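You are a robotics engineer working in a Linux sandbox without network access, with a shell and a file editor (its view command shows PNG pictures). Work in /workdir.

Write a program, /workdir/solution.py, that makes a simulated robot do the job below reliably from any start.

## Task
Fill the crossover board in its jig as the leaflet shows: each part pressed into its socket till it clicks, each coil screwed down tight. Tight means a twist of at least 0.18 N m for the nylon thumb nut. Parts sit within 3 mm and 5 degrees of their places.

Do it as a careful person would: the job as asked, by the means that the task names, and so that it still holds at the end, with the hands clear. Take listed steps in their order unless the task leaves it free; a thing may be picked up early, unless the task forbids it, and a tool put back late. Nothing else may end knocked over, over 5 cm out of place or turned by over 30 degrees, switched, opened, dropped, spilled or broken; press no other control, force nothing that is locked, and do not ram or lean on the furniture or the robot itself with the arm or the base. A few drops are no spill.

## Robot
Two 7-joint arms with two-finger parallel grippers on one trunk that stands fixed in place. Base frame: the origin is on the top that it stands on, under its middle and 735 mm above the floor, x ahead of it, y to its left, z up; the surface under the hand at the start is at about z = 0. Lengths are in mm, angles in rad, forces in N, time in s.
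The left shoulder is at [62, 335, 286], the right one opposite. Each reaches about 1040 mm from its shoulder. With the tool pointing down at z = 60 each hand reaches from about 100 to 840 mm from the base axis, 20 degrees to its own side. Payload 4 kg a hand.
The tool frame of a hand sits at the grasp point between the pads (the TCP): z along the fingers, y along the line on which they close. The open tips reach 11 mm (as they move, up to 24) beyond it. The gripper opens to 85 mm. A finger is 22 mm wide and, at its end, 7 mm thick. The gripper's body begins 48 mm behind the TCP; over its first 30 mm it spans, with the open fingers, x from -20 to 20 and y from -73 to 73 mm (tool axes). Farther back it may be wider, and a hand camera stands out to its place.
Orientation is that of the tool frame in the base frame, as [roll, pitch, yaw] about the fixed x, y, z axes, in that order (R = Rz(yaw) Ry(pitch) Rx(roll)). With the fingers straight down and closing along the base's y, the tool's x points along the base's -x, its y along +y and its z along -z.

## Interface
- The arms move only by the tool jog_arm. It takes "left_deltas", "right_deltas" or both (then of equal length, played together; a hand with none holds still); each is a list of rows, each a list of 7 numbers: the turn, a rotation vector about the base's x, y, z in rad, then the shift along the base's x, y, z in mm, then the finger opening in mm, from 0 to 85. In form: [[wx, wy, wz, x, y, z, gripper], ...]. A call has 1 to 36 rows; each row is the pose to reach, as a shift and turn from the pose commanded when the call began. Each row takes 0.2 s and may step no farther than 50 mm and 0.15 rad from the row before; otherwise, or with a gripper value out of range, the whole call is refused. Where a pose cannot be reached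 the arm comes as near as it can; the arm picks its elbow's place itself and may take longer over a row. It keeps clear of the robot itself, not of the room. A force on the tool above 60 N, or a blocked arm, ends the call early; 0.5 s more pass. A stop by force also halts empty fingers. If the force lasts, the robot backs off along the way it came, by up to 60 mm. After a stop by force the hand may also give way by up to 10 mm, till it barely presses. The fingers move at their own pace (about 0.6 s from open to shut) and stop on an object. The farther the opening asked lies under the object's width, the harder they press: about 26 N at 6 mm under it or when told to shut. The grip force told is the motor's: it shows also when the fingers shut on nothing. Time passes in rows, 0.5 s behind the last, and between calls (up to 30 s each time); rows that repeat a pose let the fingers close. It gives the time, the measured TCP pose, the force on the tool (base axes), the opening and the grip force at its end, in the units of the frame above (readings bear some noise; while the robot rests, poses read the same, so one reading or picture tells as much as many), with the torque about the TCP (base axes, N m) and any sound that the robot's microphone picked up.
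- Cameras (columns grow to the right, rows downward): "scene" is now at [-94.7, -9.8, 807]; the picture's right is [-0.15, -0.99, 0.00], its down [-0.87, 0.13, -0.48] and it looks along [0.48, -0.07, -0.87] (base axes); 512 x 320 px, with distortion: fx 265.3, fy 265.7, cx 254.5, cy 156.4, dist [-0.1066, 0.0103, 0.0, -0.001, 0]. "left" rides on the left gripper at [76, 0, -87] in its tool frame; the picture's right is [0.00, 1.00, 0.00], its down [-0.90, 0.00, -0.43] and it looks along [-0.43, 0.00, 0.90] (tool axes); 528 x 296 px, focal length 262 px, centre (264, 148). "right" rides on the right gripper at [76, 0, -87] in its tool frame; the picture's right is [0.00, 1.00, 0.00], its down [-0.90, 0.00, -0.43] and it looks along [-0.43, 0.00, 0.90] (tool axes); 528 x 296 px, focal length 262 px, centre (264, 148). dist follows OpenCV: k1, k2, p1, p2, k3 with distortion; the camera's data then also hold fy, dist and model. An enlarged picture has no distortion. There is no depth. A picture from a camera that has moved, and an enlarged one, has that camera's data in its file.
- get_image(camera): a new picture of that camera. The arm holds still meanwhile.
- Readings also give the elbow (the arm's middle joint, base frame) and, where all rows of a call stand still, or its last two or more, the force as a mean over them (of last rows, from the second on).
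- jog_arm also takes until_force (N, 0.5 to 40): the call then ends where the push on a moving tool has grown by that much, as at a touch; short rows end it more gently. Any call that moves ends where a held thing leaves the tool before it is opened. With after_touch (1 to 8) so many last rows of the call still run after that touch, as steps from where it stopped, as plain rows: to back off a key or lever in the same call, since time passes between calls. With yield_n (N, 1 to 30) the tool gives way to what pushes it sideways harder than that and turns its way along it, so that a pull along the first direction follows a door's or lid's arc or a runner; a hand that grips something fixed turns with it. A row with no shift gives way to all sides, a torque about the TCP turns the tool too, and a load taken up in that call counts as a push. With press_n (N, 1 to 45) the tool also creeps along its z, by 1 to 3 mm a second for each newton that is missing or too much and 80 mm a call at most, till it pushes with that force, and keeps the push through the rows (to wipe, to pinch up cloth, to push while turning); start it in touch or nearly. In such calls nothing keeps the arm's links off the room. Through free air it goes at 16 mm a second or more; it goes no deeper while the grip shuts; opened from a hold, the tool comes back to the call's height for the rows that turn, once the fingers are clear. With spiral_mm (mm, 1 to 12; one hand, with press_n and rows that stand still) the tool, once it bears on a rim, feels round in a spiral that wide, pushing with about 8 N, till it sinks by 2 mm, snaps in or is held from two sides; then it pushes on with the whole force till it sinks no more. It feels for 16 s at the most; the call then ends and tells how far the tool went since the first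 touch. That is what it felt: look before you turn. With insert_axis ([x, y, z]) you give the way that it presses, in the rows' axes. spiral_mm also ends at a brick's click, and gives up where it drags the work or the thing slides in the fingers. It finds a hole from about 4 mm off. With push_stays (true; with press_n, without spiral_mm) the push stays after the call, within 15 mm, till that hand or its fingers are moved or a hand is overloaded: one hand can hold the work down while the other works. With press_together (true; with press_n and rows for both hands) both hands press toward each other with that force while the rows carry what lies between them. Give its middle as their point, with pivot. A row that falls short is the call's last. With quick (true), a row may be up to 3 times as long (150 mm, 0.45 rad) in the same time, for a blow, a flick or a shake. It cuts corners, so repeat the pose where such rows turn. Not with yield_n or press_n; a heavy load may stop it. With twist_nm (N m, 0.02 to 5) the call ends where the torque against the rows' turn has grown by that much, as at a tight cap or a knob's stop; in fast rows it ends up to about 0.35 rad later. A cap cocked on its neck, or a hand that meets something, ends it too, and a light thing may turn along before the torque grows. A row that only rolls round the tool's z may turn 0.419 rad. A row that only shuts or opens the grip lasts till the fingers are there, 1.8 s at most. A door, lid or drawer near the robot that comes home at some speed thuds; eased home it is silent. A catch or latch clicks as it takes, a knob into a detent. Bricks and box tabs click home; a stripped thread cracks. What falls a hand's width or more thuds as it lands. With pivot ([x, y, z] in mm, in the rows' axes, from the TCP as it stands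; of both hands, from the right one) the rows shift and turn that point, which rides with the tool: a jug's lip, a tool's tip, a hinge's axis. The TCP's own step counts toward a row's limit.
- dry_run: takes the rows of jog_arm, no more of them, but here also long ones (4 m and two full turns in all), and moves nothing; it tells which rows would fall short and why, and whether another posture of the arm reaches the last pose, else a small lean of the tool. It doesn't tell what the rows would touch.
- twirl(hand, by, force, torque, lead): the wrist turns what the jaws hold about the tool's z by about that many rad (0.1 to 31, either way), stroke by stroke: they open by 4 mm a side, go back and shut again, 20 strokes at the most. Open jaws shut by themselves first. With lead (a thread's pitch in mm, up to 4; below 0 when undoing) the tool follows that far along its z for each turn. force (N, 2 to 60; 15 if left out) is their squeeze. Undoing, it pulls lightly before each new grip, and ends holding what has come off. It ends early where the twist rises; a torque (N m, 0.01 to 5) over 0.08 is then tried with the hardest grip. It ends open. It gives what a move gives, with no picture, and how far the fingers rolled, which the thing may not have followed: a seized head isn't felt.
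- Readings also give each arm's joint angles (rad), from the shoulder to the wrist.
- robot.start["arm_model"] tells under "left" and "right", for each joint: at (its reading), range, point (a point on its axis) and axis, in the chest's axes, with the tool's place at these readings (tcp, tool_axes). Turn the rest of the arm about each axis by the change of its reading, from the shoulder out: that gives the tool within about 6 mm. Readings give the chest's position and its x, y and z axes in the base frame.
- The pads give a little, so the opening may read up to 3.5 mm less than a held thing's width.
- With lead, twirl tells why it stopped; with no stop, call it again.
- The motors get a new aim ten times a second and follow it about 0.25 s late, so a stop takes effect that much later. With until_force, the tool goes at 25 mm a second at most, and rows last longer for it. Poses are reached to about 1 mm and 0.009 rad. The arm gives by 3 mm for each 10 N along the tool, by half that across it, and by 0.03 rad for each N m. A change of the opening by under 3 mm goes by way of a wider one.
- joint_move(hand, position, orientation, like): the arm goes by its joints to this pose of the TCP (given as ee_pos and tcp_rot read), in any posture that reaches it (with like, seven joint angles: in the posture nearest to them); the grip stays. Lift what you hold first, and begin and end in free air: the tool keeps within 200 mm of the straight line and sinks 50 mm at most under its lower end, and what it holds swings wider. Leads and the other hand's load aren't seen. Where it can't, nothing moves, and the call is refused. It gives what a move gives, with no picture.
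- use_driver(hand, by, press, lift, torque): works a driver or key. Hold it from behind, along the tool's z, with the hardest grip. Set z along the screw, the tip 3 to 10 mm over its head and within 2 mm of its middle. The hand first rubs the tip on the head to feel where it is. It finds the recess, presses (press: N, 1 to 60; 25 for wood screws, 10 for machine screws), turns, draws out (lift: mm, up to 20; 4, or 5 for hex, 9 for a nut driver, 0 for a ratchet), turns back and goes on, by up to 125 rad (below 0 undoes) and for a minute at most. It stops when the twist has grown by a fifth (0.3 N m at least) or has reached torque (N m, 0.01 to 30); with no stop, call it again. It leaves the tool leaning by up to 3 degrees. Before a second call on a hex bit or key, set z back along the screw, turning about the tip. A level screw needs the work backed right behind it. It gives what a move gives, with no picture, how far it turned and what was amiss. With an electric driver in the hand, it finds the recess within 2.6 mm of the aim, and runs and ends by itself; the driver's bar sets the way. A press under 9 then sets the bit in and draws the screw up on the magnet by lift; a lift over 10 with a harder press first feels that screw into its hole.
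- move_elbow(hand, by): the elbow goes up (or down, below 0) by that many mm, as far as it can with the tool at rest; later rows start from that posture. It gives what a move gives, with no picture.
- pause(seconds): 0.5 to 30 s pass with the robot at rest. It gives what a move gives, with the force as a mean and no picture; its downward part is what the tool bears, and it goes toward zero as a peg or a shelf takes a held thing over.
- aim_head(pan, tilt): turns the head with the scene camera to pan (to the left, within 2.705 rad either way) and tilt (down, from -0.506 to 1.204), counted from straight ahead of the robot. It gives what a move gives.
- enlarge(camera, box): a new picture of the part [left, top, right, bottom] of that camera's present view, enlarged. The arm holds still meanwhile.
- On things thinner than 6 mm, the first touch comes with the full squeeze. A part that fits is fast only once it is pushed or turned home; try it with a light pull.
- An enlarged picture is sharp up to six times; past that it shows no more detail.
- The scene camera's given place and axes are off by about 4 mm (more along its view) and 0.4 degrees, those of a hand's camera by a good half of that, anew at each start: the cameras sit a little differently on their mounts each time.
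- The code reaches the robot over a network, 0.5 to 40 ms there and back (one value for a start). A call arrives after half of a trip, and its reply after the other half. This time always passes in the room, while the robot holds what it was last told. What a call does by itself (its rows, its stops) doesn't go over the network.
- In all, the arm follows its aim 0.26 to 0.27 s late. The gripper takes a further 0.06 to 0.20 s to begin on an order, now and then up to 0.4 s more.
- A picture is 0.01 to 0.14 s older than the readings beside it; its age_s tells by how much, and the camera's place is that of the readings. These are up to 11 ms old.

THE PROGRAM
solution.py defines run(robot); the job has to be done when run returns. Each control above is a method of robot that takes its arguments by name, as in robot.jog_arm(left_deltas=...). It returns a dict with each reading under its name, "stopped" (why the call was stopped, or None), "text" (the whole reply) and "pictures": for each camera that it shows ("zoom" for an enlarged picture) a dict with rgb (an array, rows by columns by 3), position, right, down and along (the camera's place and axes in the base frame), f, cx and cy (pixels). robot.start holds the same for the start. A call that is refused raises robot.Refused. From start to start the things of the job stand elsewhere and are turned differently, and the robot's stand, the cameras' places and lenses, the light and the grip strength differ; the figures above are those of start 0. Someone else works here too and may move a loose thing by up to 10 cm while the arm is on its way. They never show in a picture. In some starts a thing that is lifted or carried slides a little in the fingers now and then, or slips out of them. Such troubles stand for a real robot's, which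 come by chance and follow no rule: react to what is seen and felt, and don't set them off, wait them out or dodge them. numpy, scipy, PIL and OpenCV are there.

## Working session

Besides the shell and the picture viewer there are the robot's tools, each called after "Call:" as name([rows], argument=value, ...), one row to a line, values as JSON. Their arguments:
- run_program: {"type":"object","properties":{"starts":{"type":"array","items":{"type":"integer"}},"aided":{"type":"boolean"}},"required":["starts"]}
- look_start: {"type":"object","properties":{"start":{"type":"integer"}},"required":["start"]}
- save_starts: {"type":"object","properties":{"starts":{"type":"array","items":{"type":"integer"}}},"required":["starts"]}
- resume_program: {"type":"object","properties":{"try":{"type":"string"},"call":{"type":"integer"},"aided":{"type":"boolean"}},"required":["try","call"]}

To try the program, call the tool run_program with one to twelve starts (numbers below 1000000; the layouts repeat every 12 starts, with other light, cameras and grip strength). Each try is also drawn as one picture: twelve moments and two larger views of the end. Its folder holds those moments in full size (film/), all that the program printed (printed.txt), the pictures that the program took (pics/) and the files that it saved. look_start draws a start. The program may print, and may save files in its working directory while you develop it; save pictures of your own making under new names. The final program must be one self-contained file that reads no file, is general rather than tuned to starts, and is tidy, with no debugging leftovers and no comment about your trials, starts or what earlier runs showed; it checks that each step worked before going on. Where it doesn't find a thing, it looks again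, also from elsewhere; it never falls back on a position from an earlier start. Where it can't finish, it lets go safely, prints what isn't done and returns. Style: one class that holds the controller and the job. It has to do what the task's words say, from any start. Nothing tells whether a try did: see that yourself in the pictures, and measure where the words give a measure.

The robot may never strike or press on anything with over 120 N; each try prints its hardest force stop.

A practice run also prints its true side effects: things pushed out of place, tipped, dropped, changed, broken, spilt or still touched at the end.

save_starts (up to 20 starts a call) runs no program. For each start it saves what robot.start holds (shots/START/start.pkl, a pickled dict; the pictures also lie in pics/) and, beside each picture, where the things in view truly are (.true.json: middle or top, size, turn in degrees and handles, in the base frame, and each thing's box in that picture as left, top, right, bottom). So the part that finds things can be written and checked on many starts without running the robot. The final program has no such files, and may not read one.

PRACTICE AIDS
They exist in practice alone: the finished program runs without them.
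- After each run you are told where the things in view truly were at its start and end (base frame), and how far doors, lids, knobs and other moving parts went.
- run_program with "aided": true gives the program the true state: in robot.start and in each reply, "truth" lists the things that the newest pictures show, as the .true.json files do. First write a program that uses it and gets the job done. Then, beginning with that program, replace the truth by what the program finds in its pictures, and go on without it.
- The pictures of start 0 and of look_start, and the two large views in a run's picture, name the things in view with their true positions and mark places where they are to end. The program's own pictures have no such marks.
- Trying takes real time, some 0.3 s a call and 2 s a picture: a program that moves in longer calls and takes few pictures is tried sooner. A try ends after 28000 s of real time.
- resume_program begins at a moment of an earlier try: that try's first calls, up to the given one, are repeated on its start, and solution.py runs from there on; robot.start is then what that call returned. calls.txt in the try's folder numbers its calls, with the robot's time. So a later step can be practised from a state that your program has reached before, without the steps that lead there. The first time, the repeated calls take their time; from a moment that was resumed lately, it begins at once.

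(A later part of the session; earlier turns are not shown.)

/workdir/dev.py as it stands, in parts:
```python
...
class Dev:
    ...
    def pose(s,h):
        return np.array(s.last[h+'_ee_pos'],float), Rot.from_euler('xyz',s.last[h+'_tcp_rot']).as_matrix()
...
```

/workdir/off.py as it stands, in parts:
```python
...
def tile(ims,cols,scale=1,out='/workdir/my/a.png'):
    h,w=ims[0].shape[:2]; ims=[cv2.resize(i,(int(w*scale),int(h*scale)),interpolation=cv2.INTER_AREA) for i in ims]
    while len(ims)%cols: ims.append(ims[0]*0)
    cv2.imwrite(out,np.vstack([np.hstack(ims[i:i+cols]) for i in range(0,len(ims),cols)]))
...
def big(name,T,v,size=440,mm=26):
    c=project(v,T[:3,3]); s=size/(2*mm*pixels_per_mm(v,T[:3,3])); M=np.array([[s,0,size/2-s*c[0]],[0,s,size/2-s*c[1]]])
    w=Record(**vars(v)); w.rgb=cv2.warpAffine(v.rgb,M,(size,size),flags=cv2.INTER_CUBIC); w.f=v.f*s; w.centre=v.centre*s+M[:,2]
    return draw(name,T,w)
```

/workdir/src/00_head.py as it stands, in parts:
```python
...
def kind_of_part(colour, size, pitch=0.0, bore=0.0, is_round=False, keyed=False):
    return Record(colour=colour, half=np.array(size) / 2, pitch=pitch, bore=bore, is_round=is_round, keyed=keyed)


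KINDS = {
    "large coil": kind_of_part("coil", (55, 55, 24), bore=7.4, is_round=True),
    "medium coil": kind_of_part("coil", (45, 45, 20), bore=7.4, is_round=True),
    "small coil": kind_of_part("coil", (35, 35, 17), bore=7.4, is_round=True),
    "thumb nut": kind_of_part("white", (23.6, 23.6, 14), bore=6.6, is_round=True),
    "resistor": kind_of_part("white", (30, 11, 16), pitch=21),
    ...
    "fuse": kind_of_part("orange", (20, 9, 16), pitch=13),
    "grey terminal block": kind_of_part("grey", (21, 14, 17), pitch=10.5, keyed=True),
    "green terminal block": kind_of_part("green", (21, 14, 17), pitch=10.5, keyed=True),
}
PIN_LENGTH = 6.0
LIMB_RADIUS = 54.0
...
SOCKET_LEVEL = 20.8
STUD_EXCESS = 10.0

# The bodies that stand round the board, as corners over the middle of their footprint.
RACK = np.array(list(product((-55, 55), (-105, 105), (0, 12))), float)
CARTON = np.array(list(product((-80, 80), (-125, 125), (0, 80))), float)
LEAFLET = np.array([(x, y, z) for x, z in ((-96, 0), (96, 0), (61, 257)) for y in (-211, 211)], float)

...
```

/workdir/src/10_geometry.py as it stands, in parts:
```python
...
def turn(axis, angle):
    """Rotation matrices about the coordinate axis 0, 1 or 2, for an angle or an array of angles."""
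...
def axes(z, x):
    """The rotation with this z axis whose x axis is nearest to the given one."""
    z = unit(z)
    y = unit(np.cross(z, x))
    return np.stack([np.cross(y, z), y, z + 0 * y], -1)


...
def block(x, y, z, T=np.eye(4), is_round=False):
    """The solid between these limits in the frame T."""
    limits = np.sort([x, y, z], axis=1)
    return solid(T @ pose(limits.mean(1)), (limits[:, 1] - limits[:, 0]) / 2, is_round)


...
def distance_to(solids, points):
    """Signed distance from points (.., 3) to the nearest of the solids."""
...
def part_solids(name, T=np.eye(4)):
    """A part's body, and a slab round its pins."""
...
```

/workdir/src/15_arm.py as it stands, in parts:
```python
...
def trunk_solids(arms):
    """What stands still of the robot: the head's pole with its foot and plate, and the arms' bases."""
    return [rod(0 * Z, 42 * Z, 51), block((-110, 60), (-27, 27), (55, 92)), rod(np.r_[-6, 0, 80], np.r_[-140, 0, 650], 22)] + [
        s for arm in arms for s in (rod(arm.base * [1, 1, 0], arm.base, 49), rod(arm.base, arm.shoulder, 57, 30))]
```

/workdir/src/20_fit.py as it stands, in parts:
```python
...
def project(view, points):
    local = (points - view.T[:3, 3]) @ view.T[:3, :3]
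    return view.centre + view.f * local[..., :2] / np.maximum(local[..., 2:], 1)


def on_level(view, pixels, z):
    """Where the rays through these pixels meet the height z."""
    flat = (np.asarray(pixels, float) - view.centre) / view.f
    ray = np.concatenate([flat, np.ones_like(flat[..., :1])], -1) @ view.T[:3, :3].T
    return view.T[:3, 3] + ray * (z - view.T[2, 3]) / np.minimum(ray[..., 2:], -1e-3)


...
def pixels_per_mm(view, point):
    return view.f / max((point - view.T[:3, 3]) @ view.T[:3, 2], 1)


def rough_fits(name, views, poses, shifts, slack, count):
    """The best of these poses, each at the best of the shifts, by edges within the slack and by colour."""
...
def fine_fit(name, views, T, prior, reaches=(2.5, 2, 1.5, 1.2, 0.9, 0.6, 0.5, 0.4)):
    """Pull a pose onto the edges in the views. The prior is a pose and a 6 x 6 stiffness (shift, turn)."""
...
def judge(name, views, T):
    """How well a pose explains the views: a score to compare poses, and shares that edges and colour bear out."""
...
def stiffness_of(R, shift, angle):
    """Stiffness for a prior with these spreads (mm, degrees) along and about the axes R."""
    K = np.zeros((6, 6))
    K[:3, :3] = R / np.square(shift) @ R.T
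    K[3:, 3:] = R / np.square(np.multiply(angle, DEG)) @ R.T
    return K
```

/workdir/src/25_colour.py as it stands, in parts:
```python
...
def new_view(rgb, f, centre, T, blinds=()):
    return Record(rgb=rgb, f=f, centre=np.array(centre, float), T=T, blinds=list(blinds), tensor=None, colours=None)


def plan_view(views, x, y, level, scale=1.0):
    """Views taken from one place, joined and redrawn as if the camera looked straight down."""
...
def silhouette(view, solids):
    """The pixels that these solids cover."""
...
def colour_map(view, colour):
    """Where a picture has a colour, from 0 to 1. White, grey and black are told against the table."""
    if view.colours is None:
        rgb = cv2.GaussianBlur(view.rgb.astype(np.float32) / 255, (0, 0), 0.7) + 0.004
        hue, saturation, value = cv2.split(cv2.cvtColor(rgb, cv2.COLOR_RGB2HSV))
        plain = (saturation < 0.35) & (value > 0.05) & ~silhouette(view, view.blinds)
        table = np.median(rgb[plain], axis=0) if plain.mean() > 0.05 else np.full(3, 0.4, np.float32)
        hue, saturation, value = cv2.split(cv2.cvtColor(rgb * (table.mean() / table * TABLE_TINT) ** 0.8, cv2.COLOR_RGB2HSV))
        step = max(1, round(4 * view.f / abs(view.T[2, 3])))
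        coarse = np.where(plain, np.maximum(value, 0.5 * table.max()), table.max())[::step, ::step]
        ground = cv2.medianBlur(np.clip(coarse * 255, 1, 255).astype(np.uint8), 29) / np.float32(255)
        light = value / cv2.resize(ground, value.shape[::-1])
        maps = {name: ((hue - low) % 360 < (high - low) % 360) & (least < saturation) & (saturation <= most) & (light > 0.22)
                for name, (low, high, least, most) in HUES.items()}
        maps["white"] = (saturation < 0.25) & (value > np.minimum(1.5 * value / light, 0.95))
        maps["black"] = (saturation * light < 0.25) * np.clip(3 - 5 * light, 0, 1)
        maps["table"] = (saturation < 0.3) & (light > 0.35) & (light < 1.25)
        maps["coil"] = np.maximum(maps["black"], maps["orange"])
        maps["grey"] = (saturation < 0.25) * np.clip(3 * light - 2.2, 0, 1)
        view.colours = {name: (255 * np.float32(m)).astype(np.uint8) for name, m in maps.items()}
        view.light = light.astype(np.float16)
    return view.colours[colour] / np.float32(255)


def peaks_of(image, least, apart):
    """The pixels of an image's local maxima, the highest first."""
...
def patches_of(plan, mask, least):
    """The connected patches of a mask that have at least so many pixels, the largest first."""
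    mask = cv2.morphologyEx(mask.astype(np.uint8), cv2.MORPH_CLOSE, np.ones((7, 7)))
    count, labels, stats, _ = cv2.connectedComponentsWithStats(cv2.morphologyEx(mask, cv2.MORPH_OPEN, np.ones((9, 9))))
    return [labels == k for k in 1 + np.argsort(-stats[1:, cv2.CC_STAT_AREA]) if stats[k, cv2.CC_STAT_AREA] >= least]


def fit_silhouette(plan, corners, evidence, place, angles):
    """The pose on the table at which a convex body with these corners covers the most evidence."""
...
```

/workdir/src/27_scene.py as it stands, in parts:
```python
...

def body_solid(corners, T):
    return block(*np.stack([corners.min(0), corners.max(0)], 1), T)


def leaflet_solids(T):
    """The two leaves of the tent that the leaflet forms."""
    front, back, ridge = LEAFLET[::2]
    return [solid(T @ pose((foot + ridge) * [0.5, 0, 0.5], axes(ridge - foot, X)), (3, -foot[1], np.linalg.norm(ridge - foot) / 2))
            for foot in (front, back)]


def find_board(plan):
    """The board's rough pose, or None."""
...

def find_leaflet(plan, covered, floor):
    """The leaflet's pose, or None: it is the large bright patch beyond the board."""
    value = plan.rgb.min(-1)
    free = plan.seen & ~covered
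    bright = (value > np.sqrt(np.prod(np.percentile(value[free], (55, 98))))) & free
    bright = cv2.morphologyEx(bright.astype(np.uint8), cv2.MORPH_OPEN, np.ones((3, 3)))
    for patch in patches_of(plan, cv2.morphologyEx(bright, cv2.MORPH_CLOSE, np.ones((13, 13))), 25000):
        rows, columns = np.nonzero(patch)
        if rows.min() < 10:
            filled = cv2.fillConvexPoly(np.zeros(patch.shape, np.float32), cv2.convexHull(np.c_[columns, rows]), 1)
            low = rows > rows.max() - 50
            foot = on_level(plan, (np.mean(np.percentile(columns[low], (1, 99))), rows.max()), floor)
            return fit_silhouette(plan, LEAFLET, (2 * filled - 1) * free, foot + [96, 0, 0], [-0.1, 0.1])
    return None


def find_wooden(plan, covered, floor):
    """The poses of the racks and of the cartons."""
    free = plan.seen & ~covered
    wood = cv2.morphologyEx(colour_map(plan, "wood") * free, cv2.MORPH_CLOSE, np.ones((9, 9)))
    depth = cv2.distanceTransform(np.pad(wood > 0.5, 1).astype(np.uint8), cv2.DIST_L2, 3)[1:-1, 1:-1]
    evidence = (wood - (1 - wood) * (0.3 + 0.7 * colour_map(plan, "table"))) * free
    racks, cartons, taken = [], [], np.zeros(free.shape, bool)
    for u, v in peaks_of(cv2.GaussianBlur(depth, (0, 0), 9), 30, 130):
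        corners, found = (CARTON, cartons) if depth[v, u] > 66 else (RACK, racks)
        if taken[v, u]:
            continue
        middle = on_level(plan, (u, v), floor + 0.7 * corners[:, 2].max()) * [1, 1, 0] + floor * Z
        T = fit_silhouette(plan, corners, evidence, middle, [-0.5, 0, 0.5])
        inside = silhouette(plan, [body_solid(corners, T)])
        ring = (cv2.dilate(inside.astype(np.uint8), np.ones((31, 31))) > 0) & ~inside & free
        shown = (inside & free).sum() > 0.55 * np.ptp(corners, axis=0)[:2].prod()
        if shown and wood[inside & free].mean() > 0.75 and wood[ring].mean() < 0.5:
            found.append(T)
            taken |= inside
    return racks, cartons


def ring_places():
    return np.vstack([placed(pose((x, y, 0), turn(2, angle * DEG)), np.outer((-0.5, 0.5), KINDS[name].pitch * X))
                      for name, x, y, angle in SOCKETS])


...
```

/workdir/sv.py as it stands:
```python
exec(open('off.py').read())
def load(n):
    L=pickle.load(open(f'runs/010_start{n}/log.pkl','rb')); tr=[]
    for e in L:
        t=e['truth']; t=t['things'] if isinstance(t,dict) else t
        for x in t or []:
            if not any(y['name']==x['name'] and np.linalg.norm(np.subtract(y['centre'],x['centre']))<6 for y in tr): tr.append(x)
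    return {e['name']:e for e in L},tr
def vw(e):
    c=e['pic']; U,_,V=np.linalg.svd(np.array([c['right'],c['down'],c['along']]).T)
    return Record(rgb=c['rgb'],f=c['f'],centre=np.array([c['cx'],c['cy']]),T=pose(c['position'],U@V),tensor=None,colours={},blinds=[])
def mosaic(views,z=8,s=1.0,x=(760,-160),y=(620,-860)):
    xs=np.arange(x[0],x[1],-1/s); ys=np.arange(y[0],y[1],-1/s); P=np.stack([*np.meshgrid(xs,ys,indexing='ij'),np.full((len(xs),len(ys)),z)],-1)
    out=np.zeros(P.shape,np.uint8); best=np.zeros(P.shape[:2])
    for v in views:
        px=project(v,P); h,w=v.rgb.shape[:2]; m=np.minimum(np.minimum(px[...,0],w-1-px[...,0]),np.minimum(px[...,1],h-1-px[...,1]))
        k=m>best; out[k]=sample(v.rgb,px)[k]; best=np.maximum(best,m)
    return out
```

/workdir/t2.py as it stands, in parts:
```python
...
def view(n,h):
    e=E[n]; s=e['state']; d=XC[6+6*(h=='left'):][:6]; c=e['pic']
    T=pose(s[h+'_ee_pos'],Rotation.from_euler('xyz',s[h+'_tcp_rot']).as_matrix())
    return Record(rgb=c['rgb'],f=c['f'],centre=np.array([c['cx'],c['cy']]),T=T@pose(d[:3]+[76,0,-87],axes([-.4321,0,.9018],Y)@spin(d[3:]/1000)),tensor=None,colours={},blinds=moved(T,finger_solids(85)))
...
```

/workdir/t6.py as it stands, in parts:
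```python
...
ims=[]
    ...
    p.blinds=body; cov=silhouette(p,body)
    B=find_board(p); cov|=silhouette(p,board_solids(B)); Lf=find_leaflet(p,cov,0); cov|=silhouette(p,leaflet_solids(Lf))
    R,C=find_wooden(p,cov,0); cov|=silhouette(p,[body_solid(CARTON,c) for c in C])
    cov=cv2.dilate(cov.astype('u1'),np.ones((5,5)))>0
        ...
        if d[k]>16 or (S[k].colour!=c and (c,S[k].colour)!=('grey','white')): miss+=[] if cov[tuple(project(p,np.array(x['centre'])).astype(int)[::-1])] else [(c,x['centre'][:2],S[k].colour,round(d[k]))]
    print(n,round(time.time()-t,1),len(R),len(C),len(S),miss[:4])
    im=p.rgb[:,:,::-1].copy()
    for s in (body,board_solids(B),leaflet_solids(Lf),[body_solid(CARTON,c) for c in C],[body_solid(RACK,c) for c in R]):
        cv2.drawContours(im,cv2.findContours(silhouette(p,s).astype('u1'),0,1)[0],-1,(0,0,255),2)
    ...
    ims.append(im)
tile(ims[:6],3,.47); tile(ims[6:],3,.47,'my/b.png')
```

```bash
cd /workdir; python3 - <<'E'
import re
def sub(f,a,b):
    s=open(f).read(); assert a in s,(f,a); open(f,'w').write(s.replace(a,b))
sub('src/00_head.py','''keyed=True),
}''','''keyed=True),
    "rack": kind_of_part("wood", (110, 210, 12)),
    "carton": kind_of_part("wood", (160, 250, 80)),
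}''')
sub('src/00_head.py','''# The bodies that stand round the board, as corners over the middle of their footprint.
RACK = np.array(list(product((-55, 55), (-105, 105), (0, 12))), float)
CARTON = np.array(list(product((-80, 80), (-125, 125), (0, 80))), float)
''','''BENCH_HALF_WIDTH = 590.0

# The corners of the tent that the leaflet forms, over the middle of its footprint.
''')
sub('src/00_head.py','STUD_EXCESS = 10.0\n\n','STUD_EXCESS = 10.0\n')
s=open('src/27_scene.py').read()
a=s.index('def find_wooden'); b=s.index('def ring_places')
s=s[:a]+'''def find_wooden(plan, covered):
    """The racks and cartons in a plan view, each with the share of it that shows."""
    free = plan.seen & ~covered
    wood = cv2.morphologyEx(colour_map(plan, "wood") * free, cv2.MORPH_CLOSE, np.ones((9, 9)))
    depth = cv2.distanceTransform(np.pad(wood > 0.5, 1).astype(np.uint8), cv2.DIST_L2, 3)[1:-1, 1:-1]
    filled = wood.copy()
    for patch in patches_of(plan, wood > 0.5, 30000):
        filled = np.maximum(filled, cv2.morphologyEx(patch.astype(np.uint8), cv2.MORPH_CLOSE, np.ones((61, 61))))
    evidence = (2 * filled - 1) * free
    found, taken = [], np.zeros(free.shape, bool)
    for u, v in peaks_of(cv2.GaussianBlur(depth, (0, 0), 9), 30, 130):
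        name = "carton" if depth[v, u] > 66 else "rack"
        half = KINDS[name].half
        if taken[v, u]:
            continue
        middle = np.r_[on_level(plan, (u, v), 1.4 * half[2])[:2], half[2]]
        T = fit_silhouette(plan, half * list(product((1, -1), repeat=3)), evidence, middle, [-0.5, -0.2, 0, 0.2, 0.5])
        inside = silhouette(plan, part_solids(name, T))
        ring = (cv2.dilate(inside.astype(np.uint8), np.ones((31, 31))) > 0) & ~inside & free
        shown = min((inside & free).sum() / (4 * half[0] * half[1]), (inside & free).sum() / inside.sum())
        if shown > 0.45 and filled[inside & free].mean() > 0.8 and wood[ring].mean() < 0.5:
            found.append(Record(name=name, T=T, shown=shown))
            taken |= inside
    return found


'''+s[b:]
a=s.index('def body_solid'); b=s.index('def leaflet_solids'); s=s[:a]+s[b:]
s=s.replace('def find_leaflet(plan, covered, floor)','def find_leaflet(plan, covered)').replace('rows.max()), floor)','rows.max()), 0)')
open('src/27_scene.py','w').write(s)
sub('src/15_arm.py','block((-110, 60)','block((-110, 66)')
s=open('t6.py').read()
s=s.replace('find_leaflet(p,cov,0)','find_leaflet(p,cov)').replace('R,C=find_wooden(p,cov,0); cov|=silhouette(p,[body_solid(CARTON,c) for c in C])','W=find_wooden(p,cov); R=[part_solids(w.name,w.T)[0] for w in W if w.name=="rack"]; C=[part_solids(w.name,w.T)[0] for w in W if w.name!="rack"]; cov|=silhouette(p,C)').replace('[body_solid(CARTON,c) for c in C],[body_solid(RACK,c) for c in R]','C,R')
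s=s.replace("miss[:4])","miss[:4],[(w.T[:2,3].round()-B[:2,3].round(),round(w.shown,2)) for w in W])").replace("tile(ims[:6],3,.47); tile(ims[6:],3,.47,'my/b.png')","tile(ims,4,.33)\nimport resource; print(resource.getrusage(0).ru_maxrss)")
open('t6.py','w').write(s)
E
python3 t6.py
```

```text
12 2.3 2 2 31 [] [(array([ 300., -395.]), np.float64(1.0)), (array([300., 395.]), np.float64(1.0)), (array([-47., 295.]), np.float64(1.0)), (array([ -44., -287.]), np.float64(0.81))]
13 2.1 1 1 39 [('blue', [582.0, 54.0], 'black', 19)] [(array([283., 387.]), np.float64(1.0)), (array([-45., 296.]), np.float64(1.0))]
14 2.4 3 2 29 [] [(array([ 310., -404.]), np.float64(0.97)), (array([303., 391.]), np.float64(1.0)), (array([-62., 288.]), np.float64(1.0)), (array([ -56., -285.]), np.float64(0.83)), (array([-200., -661.]), np.float64(0.72))]
15 2.4 1 2 28 [] [(array([ 280., -374.]), np.float64(1.0)), (array([275., 381.]), np.float64(0.99)), (array([-83., 262.]), np.float64(1.0))]
16 2.4 3 2 28 [('blue', [310.0, 343.0], 'blue', 16), ('yellow', [285.0, -541.0], 'yellow', 19)] [(array([ 302., -398.]), np.float64(1.0)), (array([302., 392.]), np.float64(1.0)), (array([-29., 296.]), np.float64(1.0)), (array([ -45., -296.]), np.float64(0.91)), (array([-311., -664.]), np.float64(0.8))]
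17 2.5 2 1 30 [('orange', [406.0, -551.0], 'orange', 18), ('white', [430.0, -497.0], 'white', 18)] [(array([283., 387.]), np.float64(1.0)), (array([-44., 295.]), np.float64(1.0)), (array([ -46., -292.]), np.float64(0.7))]
18 2.4 2 1 39 [] [(array([307., 384.]), np.float64(1.0)), (array([-41., 297.]), np.float64(1.0)), (array([ -44., -295.]), np.float64(0.78))]
19 2.3 2 2 29 [] [(array([ 283., -391.]), np.float64(1.0)), (array([284., 386.]), np.float64(1.0)), (array([  2., 268.]), np.float64(1.0)), (array([ -47., -296.]), np.float64(0.72))]
20 2.3 2 2 29 [] [(array([ 310., -407.]), np.float64(0.99)), (array([280., 388.]), np.float64(1.0)), (array([-45., 279.]), np.float64(1.0)), (array([ -43., -296.]), np.float64(0.73))]
21 2.1 1 2 32 [('grey', [327.0, -35.0], 'black', 17)] [(array([ 286., -404.]), np.float64(0.94)), (array([282., 393.]), np.float64(1.0)), (array([-24., 268.]), np.float64(1.0))]
22 2.5 4 2 31 [] [(array([ 310., -410.]), np.float64(1.0)), (array([290., 389.]), np.float64(1.0)), (array([-43., 280.]), np.float64(1.0)), (array([ -47., -295.]), np.float64(0.81)), (array([-252., -663.]), np.float64(0.93)), (array([-266., -663.]), np.float64(0.94))]
23 2.1 2 1 26 [] [(array([304., 392.]), np.float64(1.0)), (array([-46., 297.]), np.float64(1.0)), (array([ -21., -252.]), np.float64(0.82))]
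389256
```

View /workdir/my/a.png

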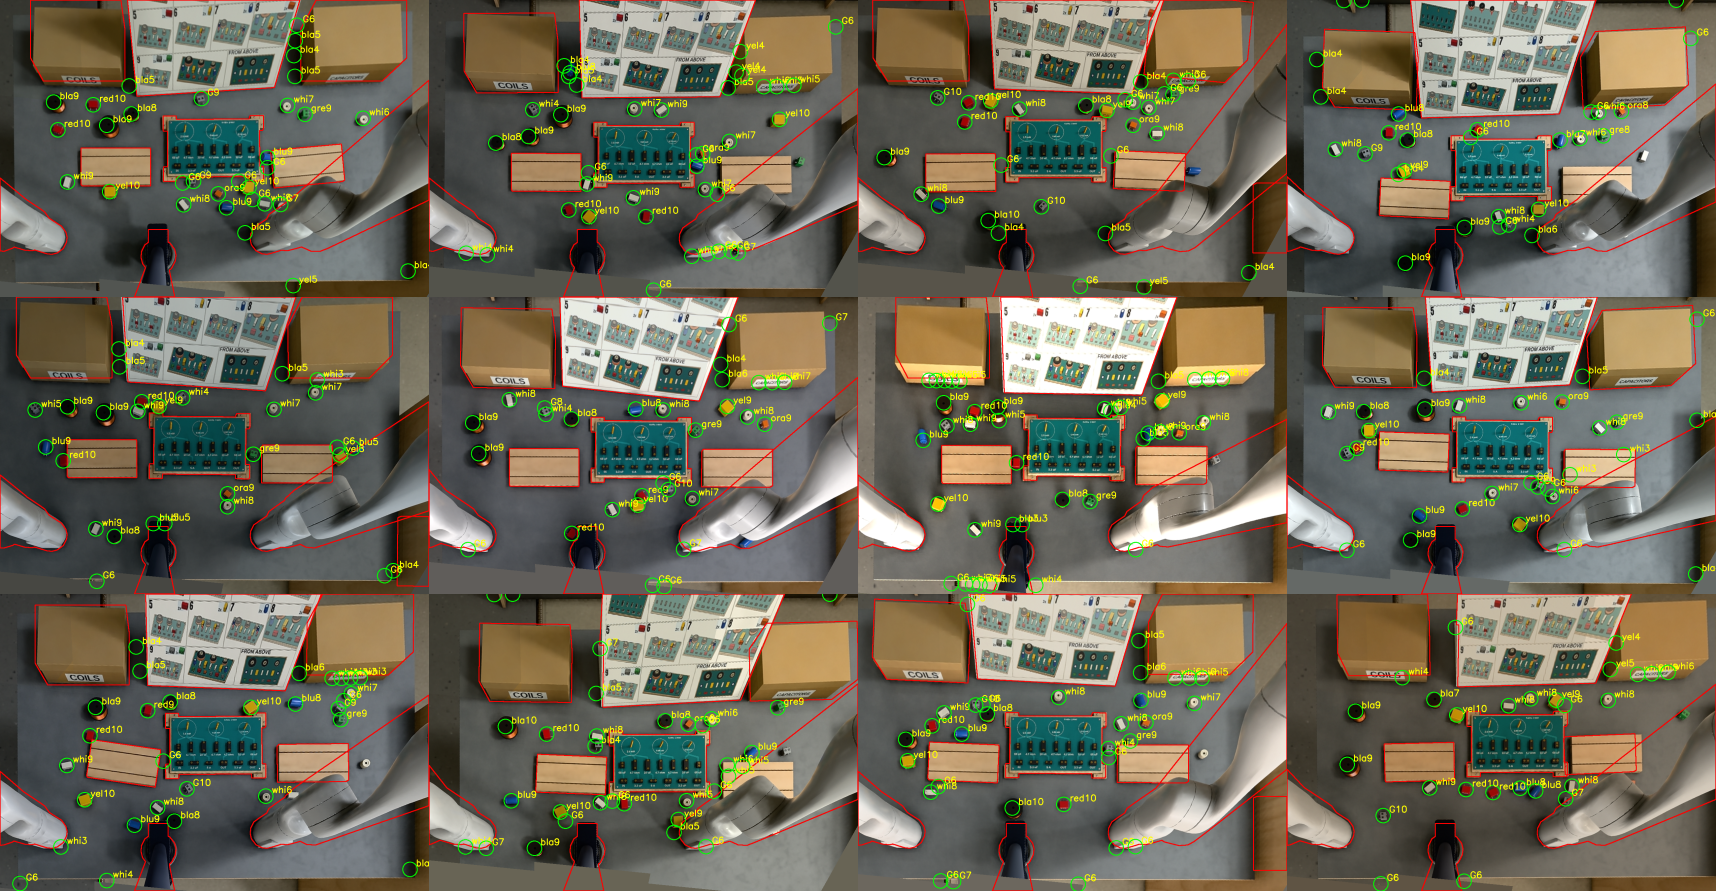

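```bash
cd /workdir; python3 - <<'E'
s=open('src/27_scene.py').read()
a=s.index('def find_wooden'); b=s.index('def ring_places')
s=s[:a]+'''def find_wooden(plan, covered):
    """The racks and cartons in a plan view, each with the evidence for it."""
    wood = cv2.morphologyEx(colour_map(plan, "wood") * (plan.seen & ~covered), cv2.MORPH_CLOSE, np.ones((9, 9)))
    depth = cv2.distanceTransform(np.pad(wood > 0.5, 1).astype(np.uint8), cv2.DIST_L2, 3)[1:-1, 1:-1]
    found = []
    for u, v in peaks_of(cv2.GaussianBlur(depth, (0, 0), 9), 30, 130):
        name = "carton" if depth[v, u] > 66 else "rack"
        height = KINDS[name].half[2]
        middle = np.r_[on_level(plan, (u, v), 1.4 * height)[:2], height]
        if any(distance_to(part_solids(other.name, other.T), middle) < 20 for other in found):
            continue
        coarse, fine = (window(plan, middle, 270, scale) for scale in (0.5, 1))
        poses = pose(middle, turn(2, np.arange(-45, 46, 3) * DEG))
        fits = [judge(name, [fine], lying_fit(name, [fine], T, (6, 5, 4, 3, 2, 1.5)))
                for T in rough_fits(name, [coarse], poses, grid_of(64, 4), 3, 3)]
        best = max(fits, key=lambda fit: fit.score)
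        if best.edges > 0.6 and best.colour > 0.7:
            found.append(Record(name=name, T=best.T, score=best.score))
    return found


'''+s[b:]
open('src/27_scene.py','w').write(s)
s=open('src/20_fit.py').read()
s+='''
def lying_fit(name, views, T, reaches=(2.5, 2, 1.5, 1.2, 0.9, 0.6, 0.5, 0.4)):
    """A fine fit that keeps the height and the tilt; a round part may roll."""
    R = T[:3, :3]
    stiffness = stiffness_of(np.eye(3), (20, 20, 0.03), (0.05, 0.05, 20))
    if KINDS[name].is_round and abs(R[2, 2]) < 0.5:
        stiffness[3:, 3:] = stiffness_of(axes(Z, R[:, 2]), (1, 1, 1), (30, 0.05, 20))[3:, 3:]
    return fine_fit(name, views, T, (T, stiffness), reaches)


def grid_of(reach, step, heights=(0,)):
    ticks = np.arange(-reach, reach + step / 2, step)
    return np.array(list(product(ticks, ticks, heights)), float)


def window(view, point, radius, scale):
    """The piece of a view round a point, at about so many pixels to the mm."""
    zoom, middle = min(1.0, scale / pixels_per_mm(view, point)), project(view, point)
    reach, size = radius * pixels_per_mm(view, point), np.array(view.rgb.shape[1::-1])
    (left, top), (right, bottom) = np.clip(middle - reach, 0, size - 24).astype(int), np.clip(middle + reach, 24, size).astype(int)
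    centre = (view.centre - (left, top) + 0.5) * zoom - 0.5

    def cut(image):
        return cv2.resize(image[top:bottom, left:right], None, fx=zoom, fy=zoom, interpolation=cv2.INTER_AREA)

    piece = new_view(cut(view.rgb), view.f * zoom, centre, view.T, view.blinds)
    colour_map(view, "white")
    piece.colours = {name: cut(mask) for name, mask in view.colours.items()}
    return piece
'''
open('src/20_fit.py','w').write(s)
s=open('src/25_colour.py').read()
s=s.replace("        view.light = light.astype(np.float16)\n","")
open('src/25_colour.py','w').write(s)
s=open('t6.py').read().replace("round(w.shown,2)","int(w.score)").replace("(w.T[:2,3].round()-B[:2,3].round(),","((w.T[:2,3]-B[:2,3]).astype(int).tolist(),")
open('t6.py','w').write(s)
E
python3 t6.py
```

```text
12 3.7 2 0 42 [] [([-46, 295], 167), ([-42, -290], 101)]
13 3.7 2 0 43 [('blue', [582.0, 54.0], 'blue', 22)] [([-43, 295], 176), ([-52, -339], 84)]
14 4.5 2 0 40 [] [([-62, 287], 187), ([-55, -288], 101)]
15 4.0 2 0 43 [] [([-82, 261], 191), ([-46, -293], 45)]
16 4.1 2 0 38 [('blue', [310.0, 343.0], 'blue', 16), ('yellow', [285.0, -541.0], 'yellow', 19)] [([-30, 295], 148), ([-46, -299], 115)]
17 3.9 2 0 34 [('orange', [406.0, -551.0], 'orange', 18), ('white', [430.0, -497.0], 'white', 18)] [([-43, 294], 177), ([-45, -292], 122)]
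18 3.3 2 2 30 [] [([280, -387], 151), ([281, 382], 113), ([-43, 296], 104), ([-46, -296], 80)]
19 3.4 1 0 47 [] [([2, 267], 202)]
20 3.4 2 0 33 [] [([-44, 278], 207), ([-42, -295], 131)]
21 3.2 1 0 42 [('grey', [327.0, -35.0], 'black', 17)] [([-23, 267], 169)]
22 4.1 2 0 36 [] [([-43, 277], 131), ([-46, -300], 103)]
23 3.3 2 0 29 [] [([-46, 295], 115), ([-21, -274], 60)]
396816
```

View /workdir/my/a.png

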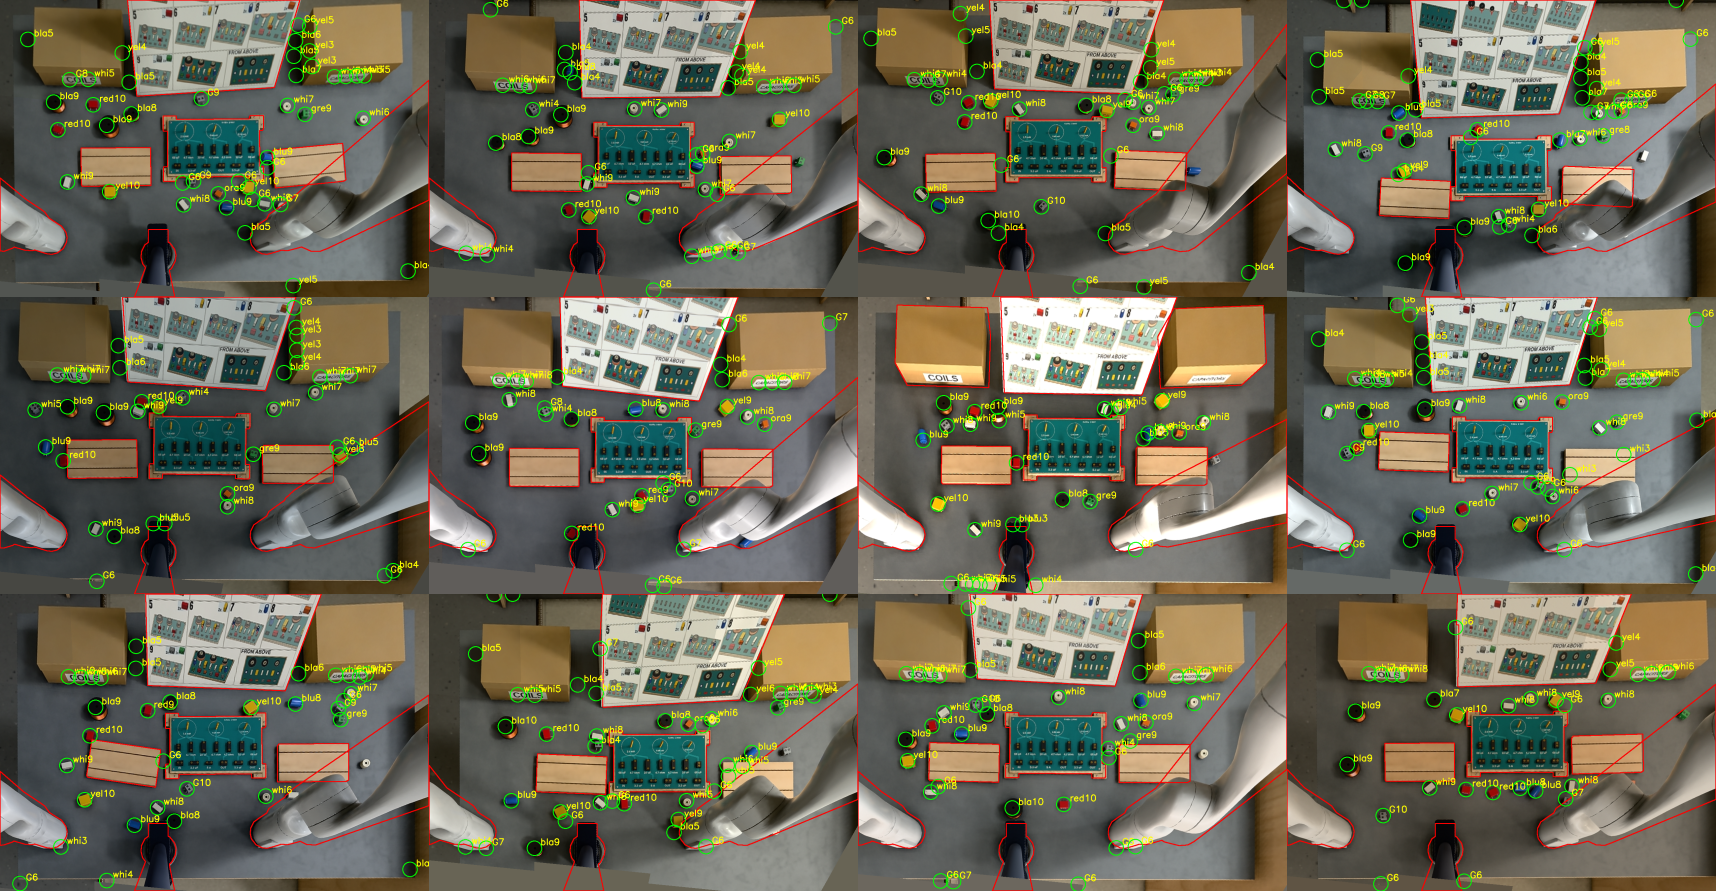

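```bash
cd /workdir; cat > t9.py <<'E'
exec(open('sv.py').read())
ims=[]
for n in (12,14,16,18):
    E,tr=load(n); p=plan_view([vw(E[k]) for k in sorted([k for k in E if k[0]=='t'],key=lambda k:abs(int(k[1])-1)+abs(int(k[2])-1))],(-120,780),(-820,480),10)
    B=find_board(p)
    for s in (1,-1):
        name='carton'; middle=np.r_[B[:2,3]+[290,s*390],40]
        coarse, fine = (window(p, middle, 270, scale) for scale in (0.5, 1))
        poses = pose(middle, turn(2, np.arange(-45, 46, 3) * DEG))
        fits = [judge(name, [fine], lying_fit(name, [fine], T, (6, 5, 4, 3, 2, 1.5))) for T in rough_fits(name, [coarse], poses, grid_of(64, 4), 3, 3)]
        b=max(fits,key=lambda f:f.score); print(n,b.T[:2,3]-B[:2,3],b.score,b.edges,b.colour); ims.append(big(name,b.T,fine,430,180))
tile(ims,4,1)
E
python3 t9.py
```

```text
12 [277.24 397.42] 76.72291280204668 0.5819331394694209 0.48398745
12 [ 283.96 -381.69] 89.57746131770685 0.6278557421889643 0.46514013
14 [277.25 380.3 ] 93.78039621865501 0.64555709732847 0.4991332
14 [ 280.42 -379.82] 83.85436162584085 0.6262775244187047 0.5016257
16 [284.73 383.75] 99.3809893068771 0.6357418609190445 0.48910838
16 [ 280.42 -386.14] 75.15097364648265 0.613669819266768 0.48126435
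18 [281.14 382.39] 102.48643916860662 0.6509839971389205 0.6387623
18 [ 279.76 -385.37] 138.77330419127676 0.7566860615779941 0.6788332
```

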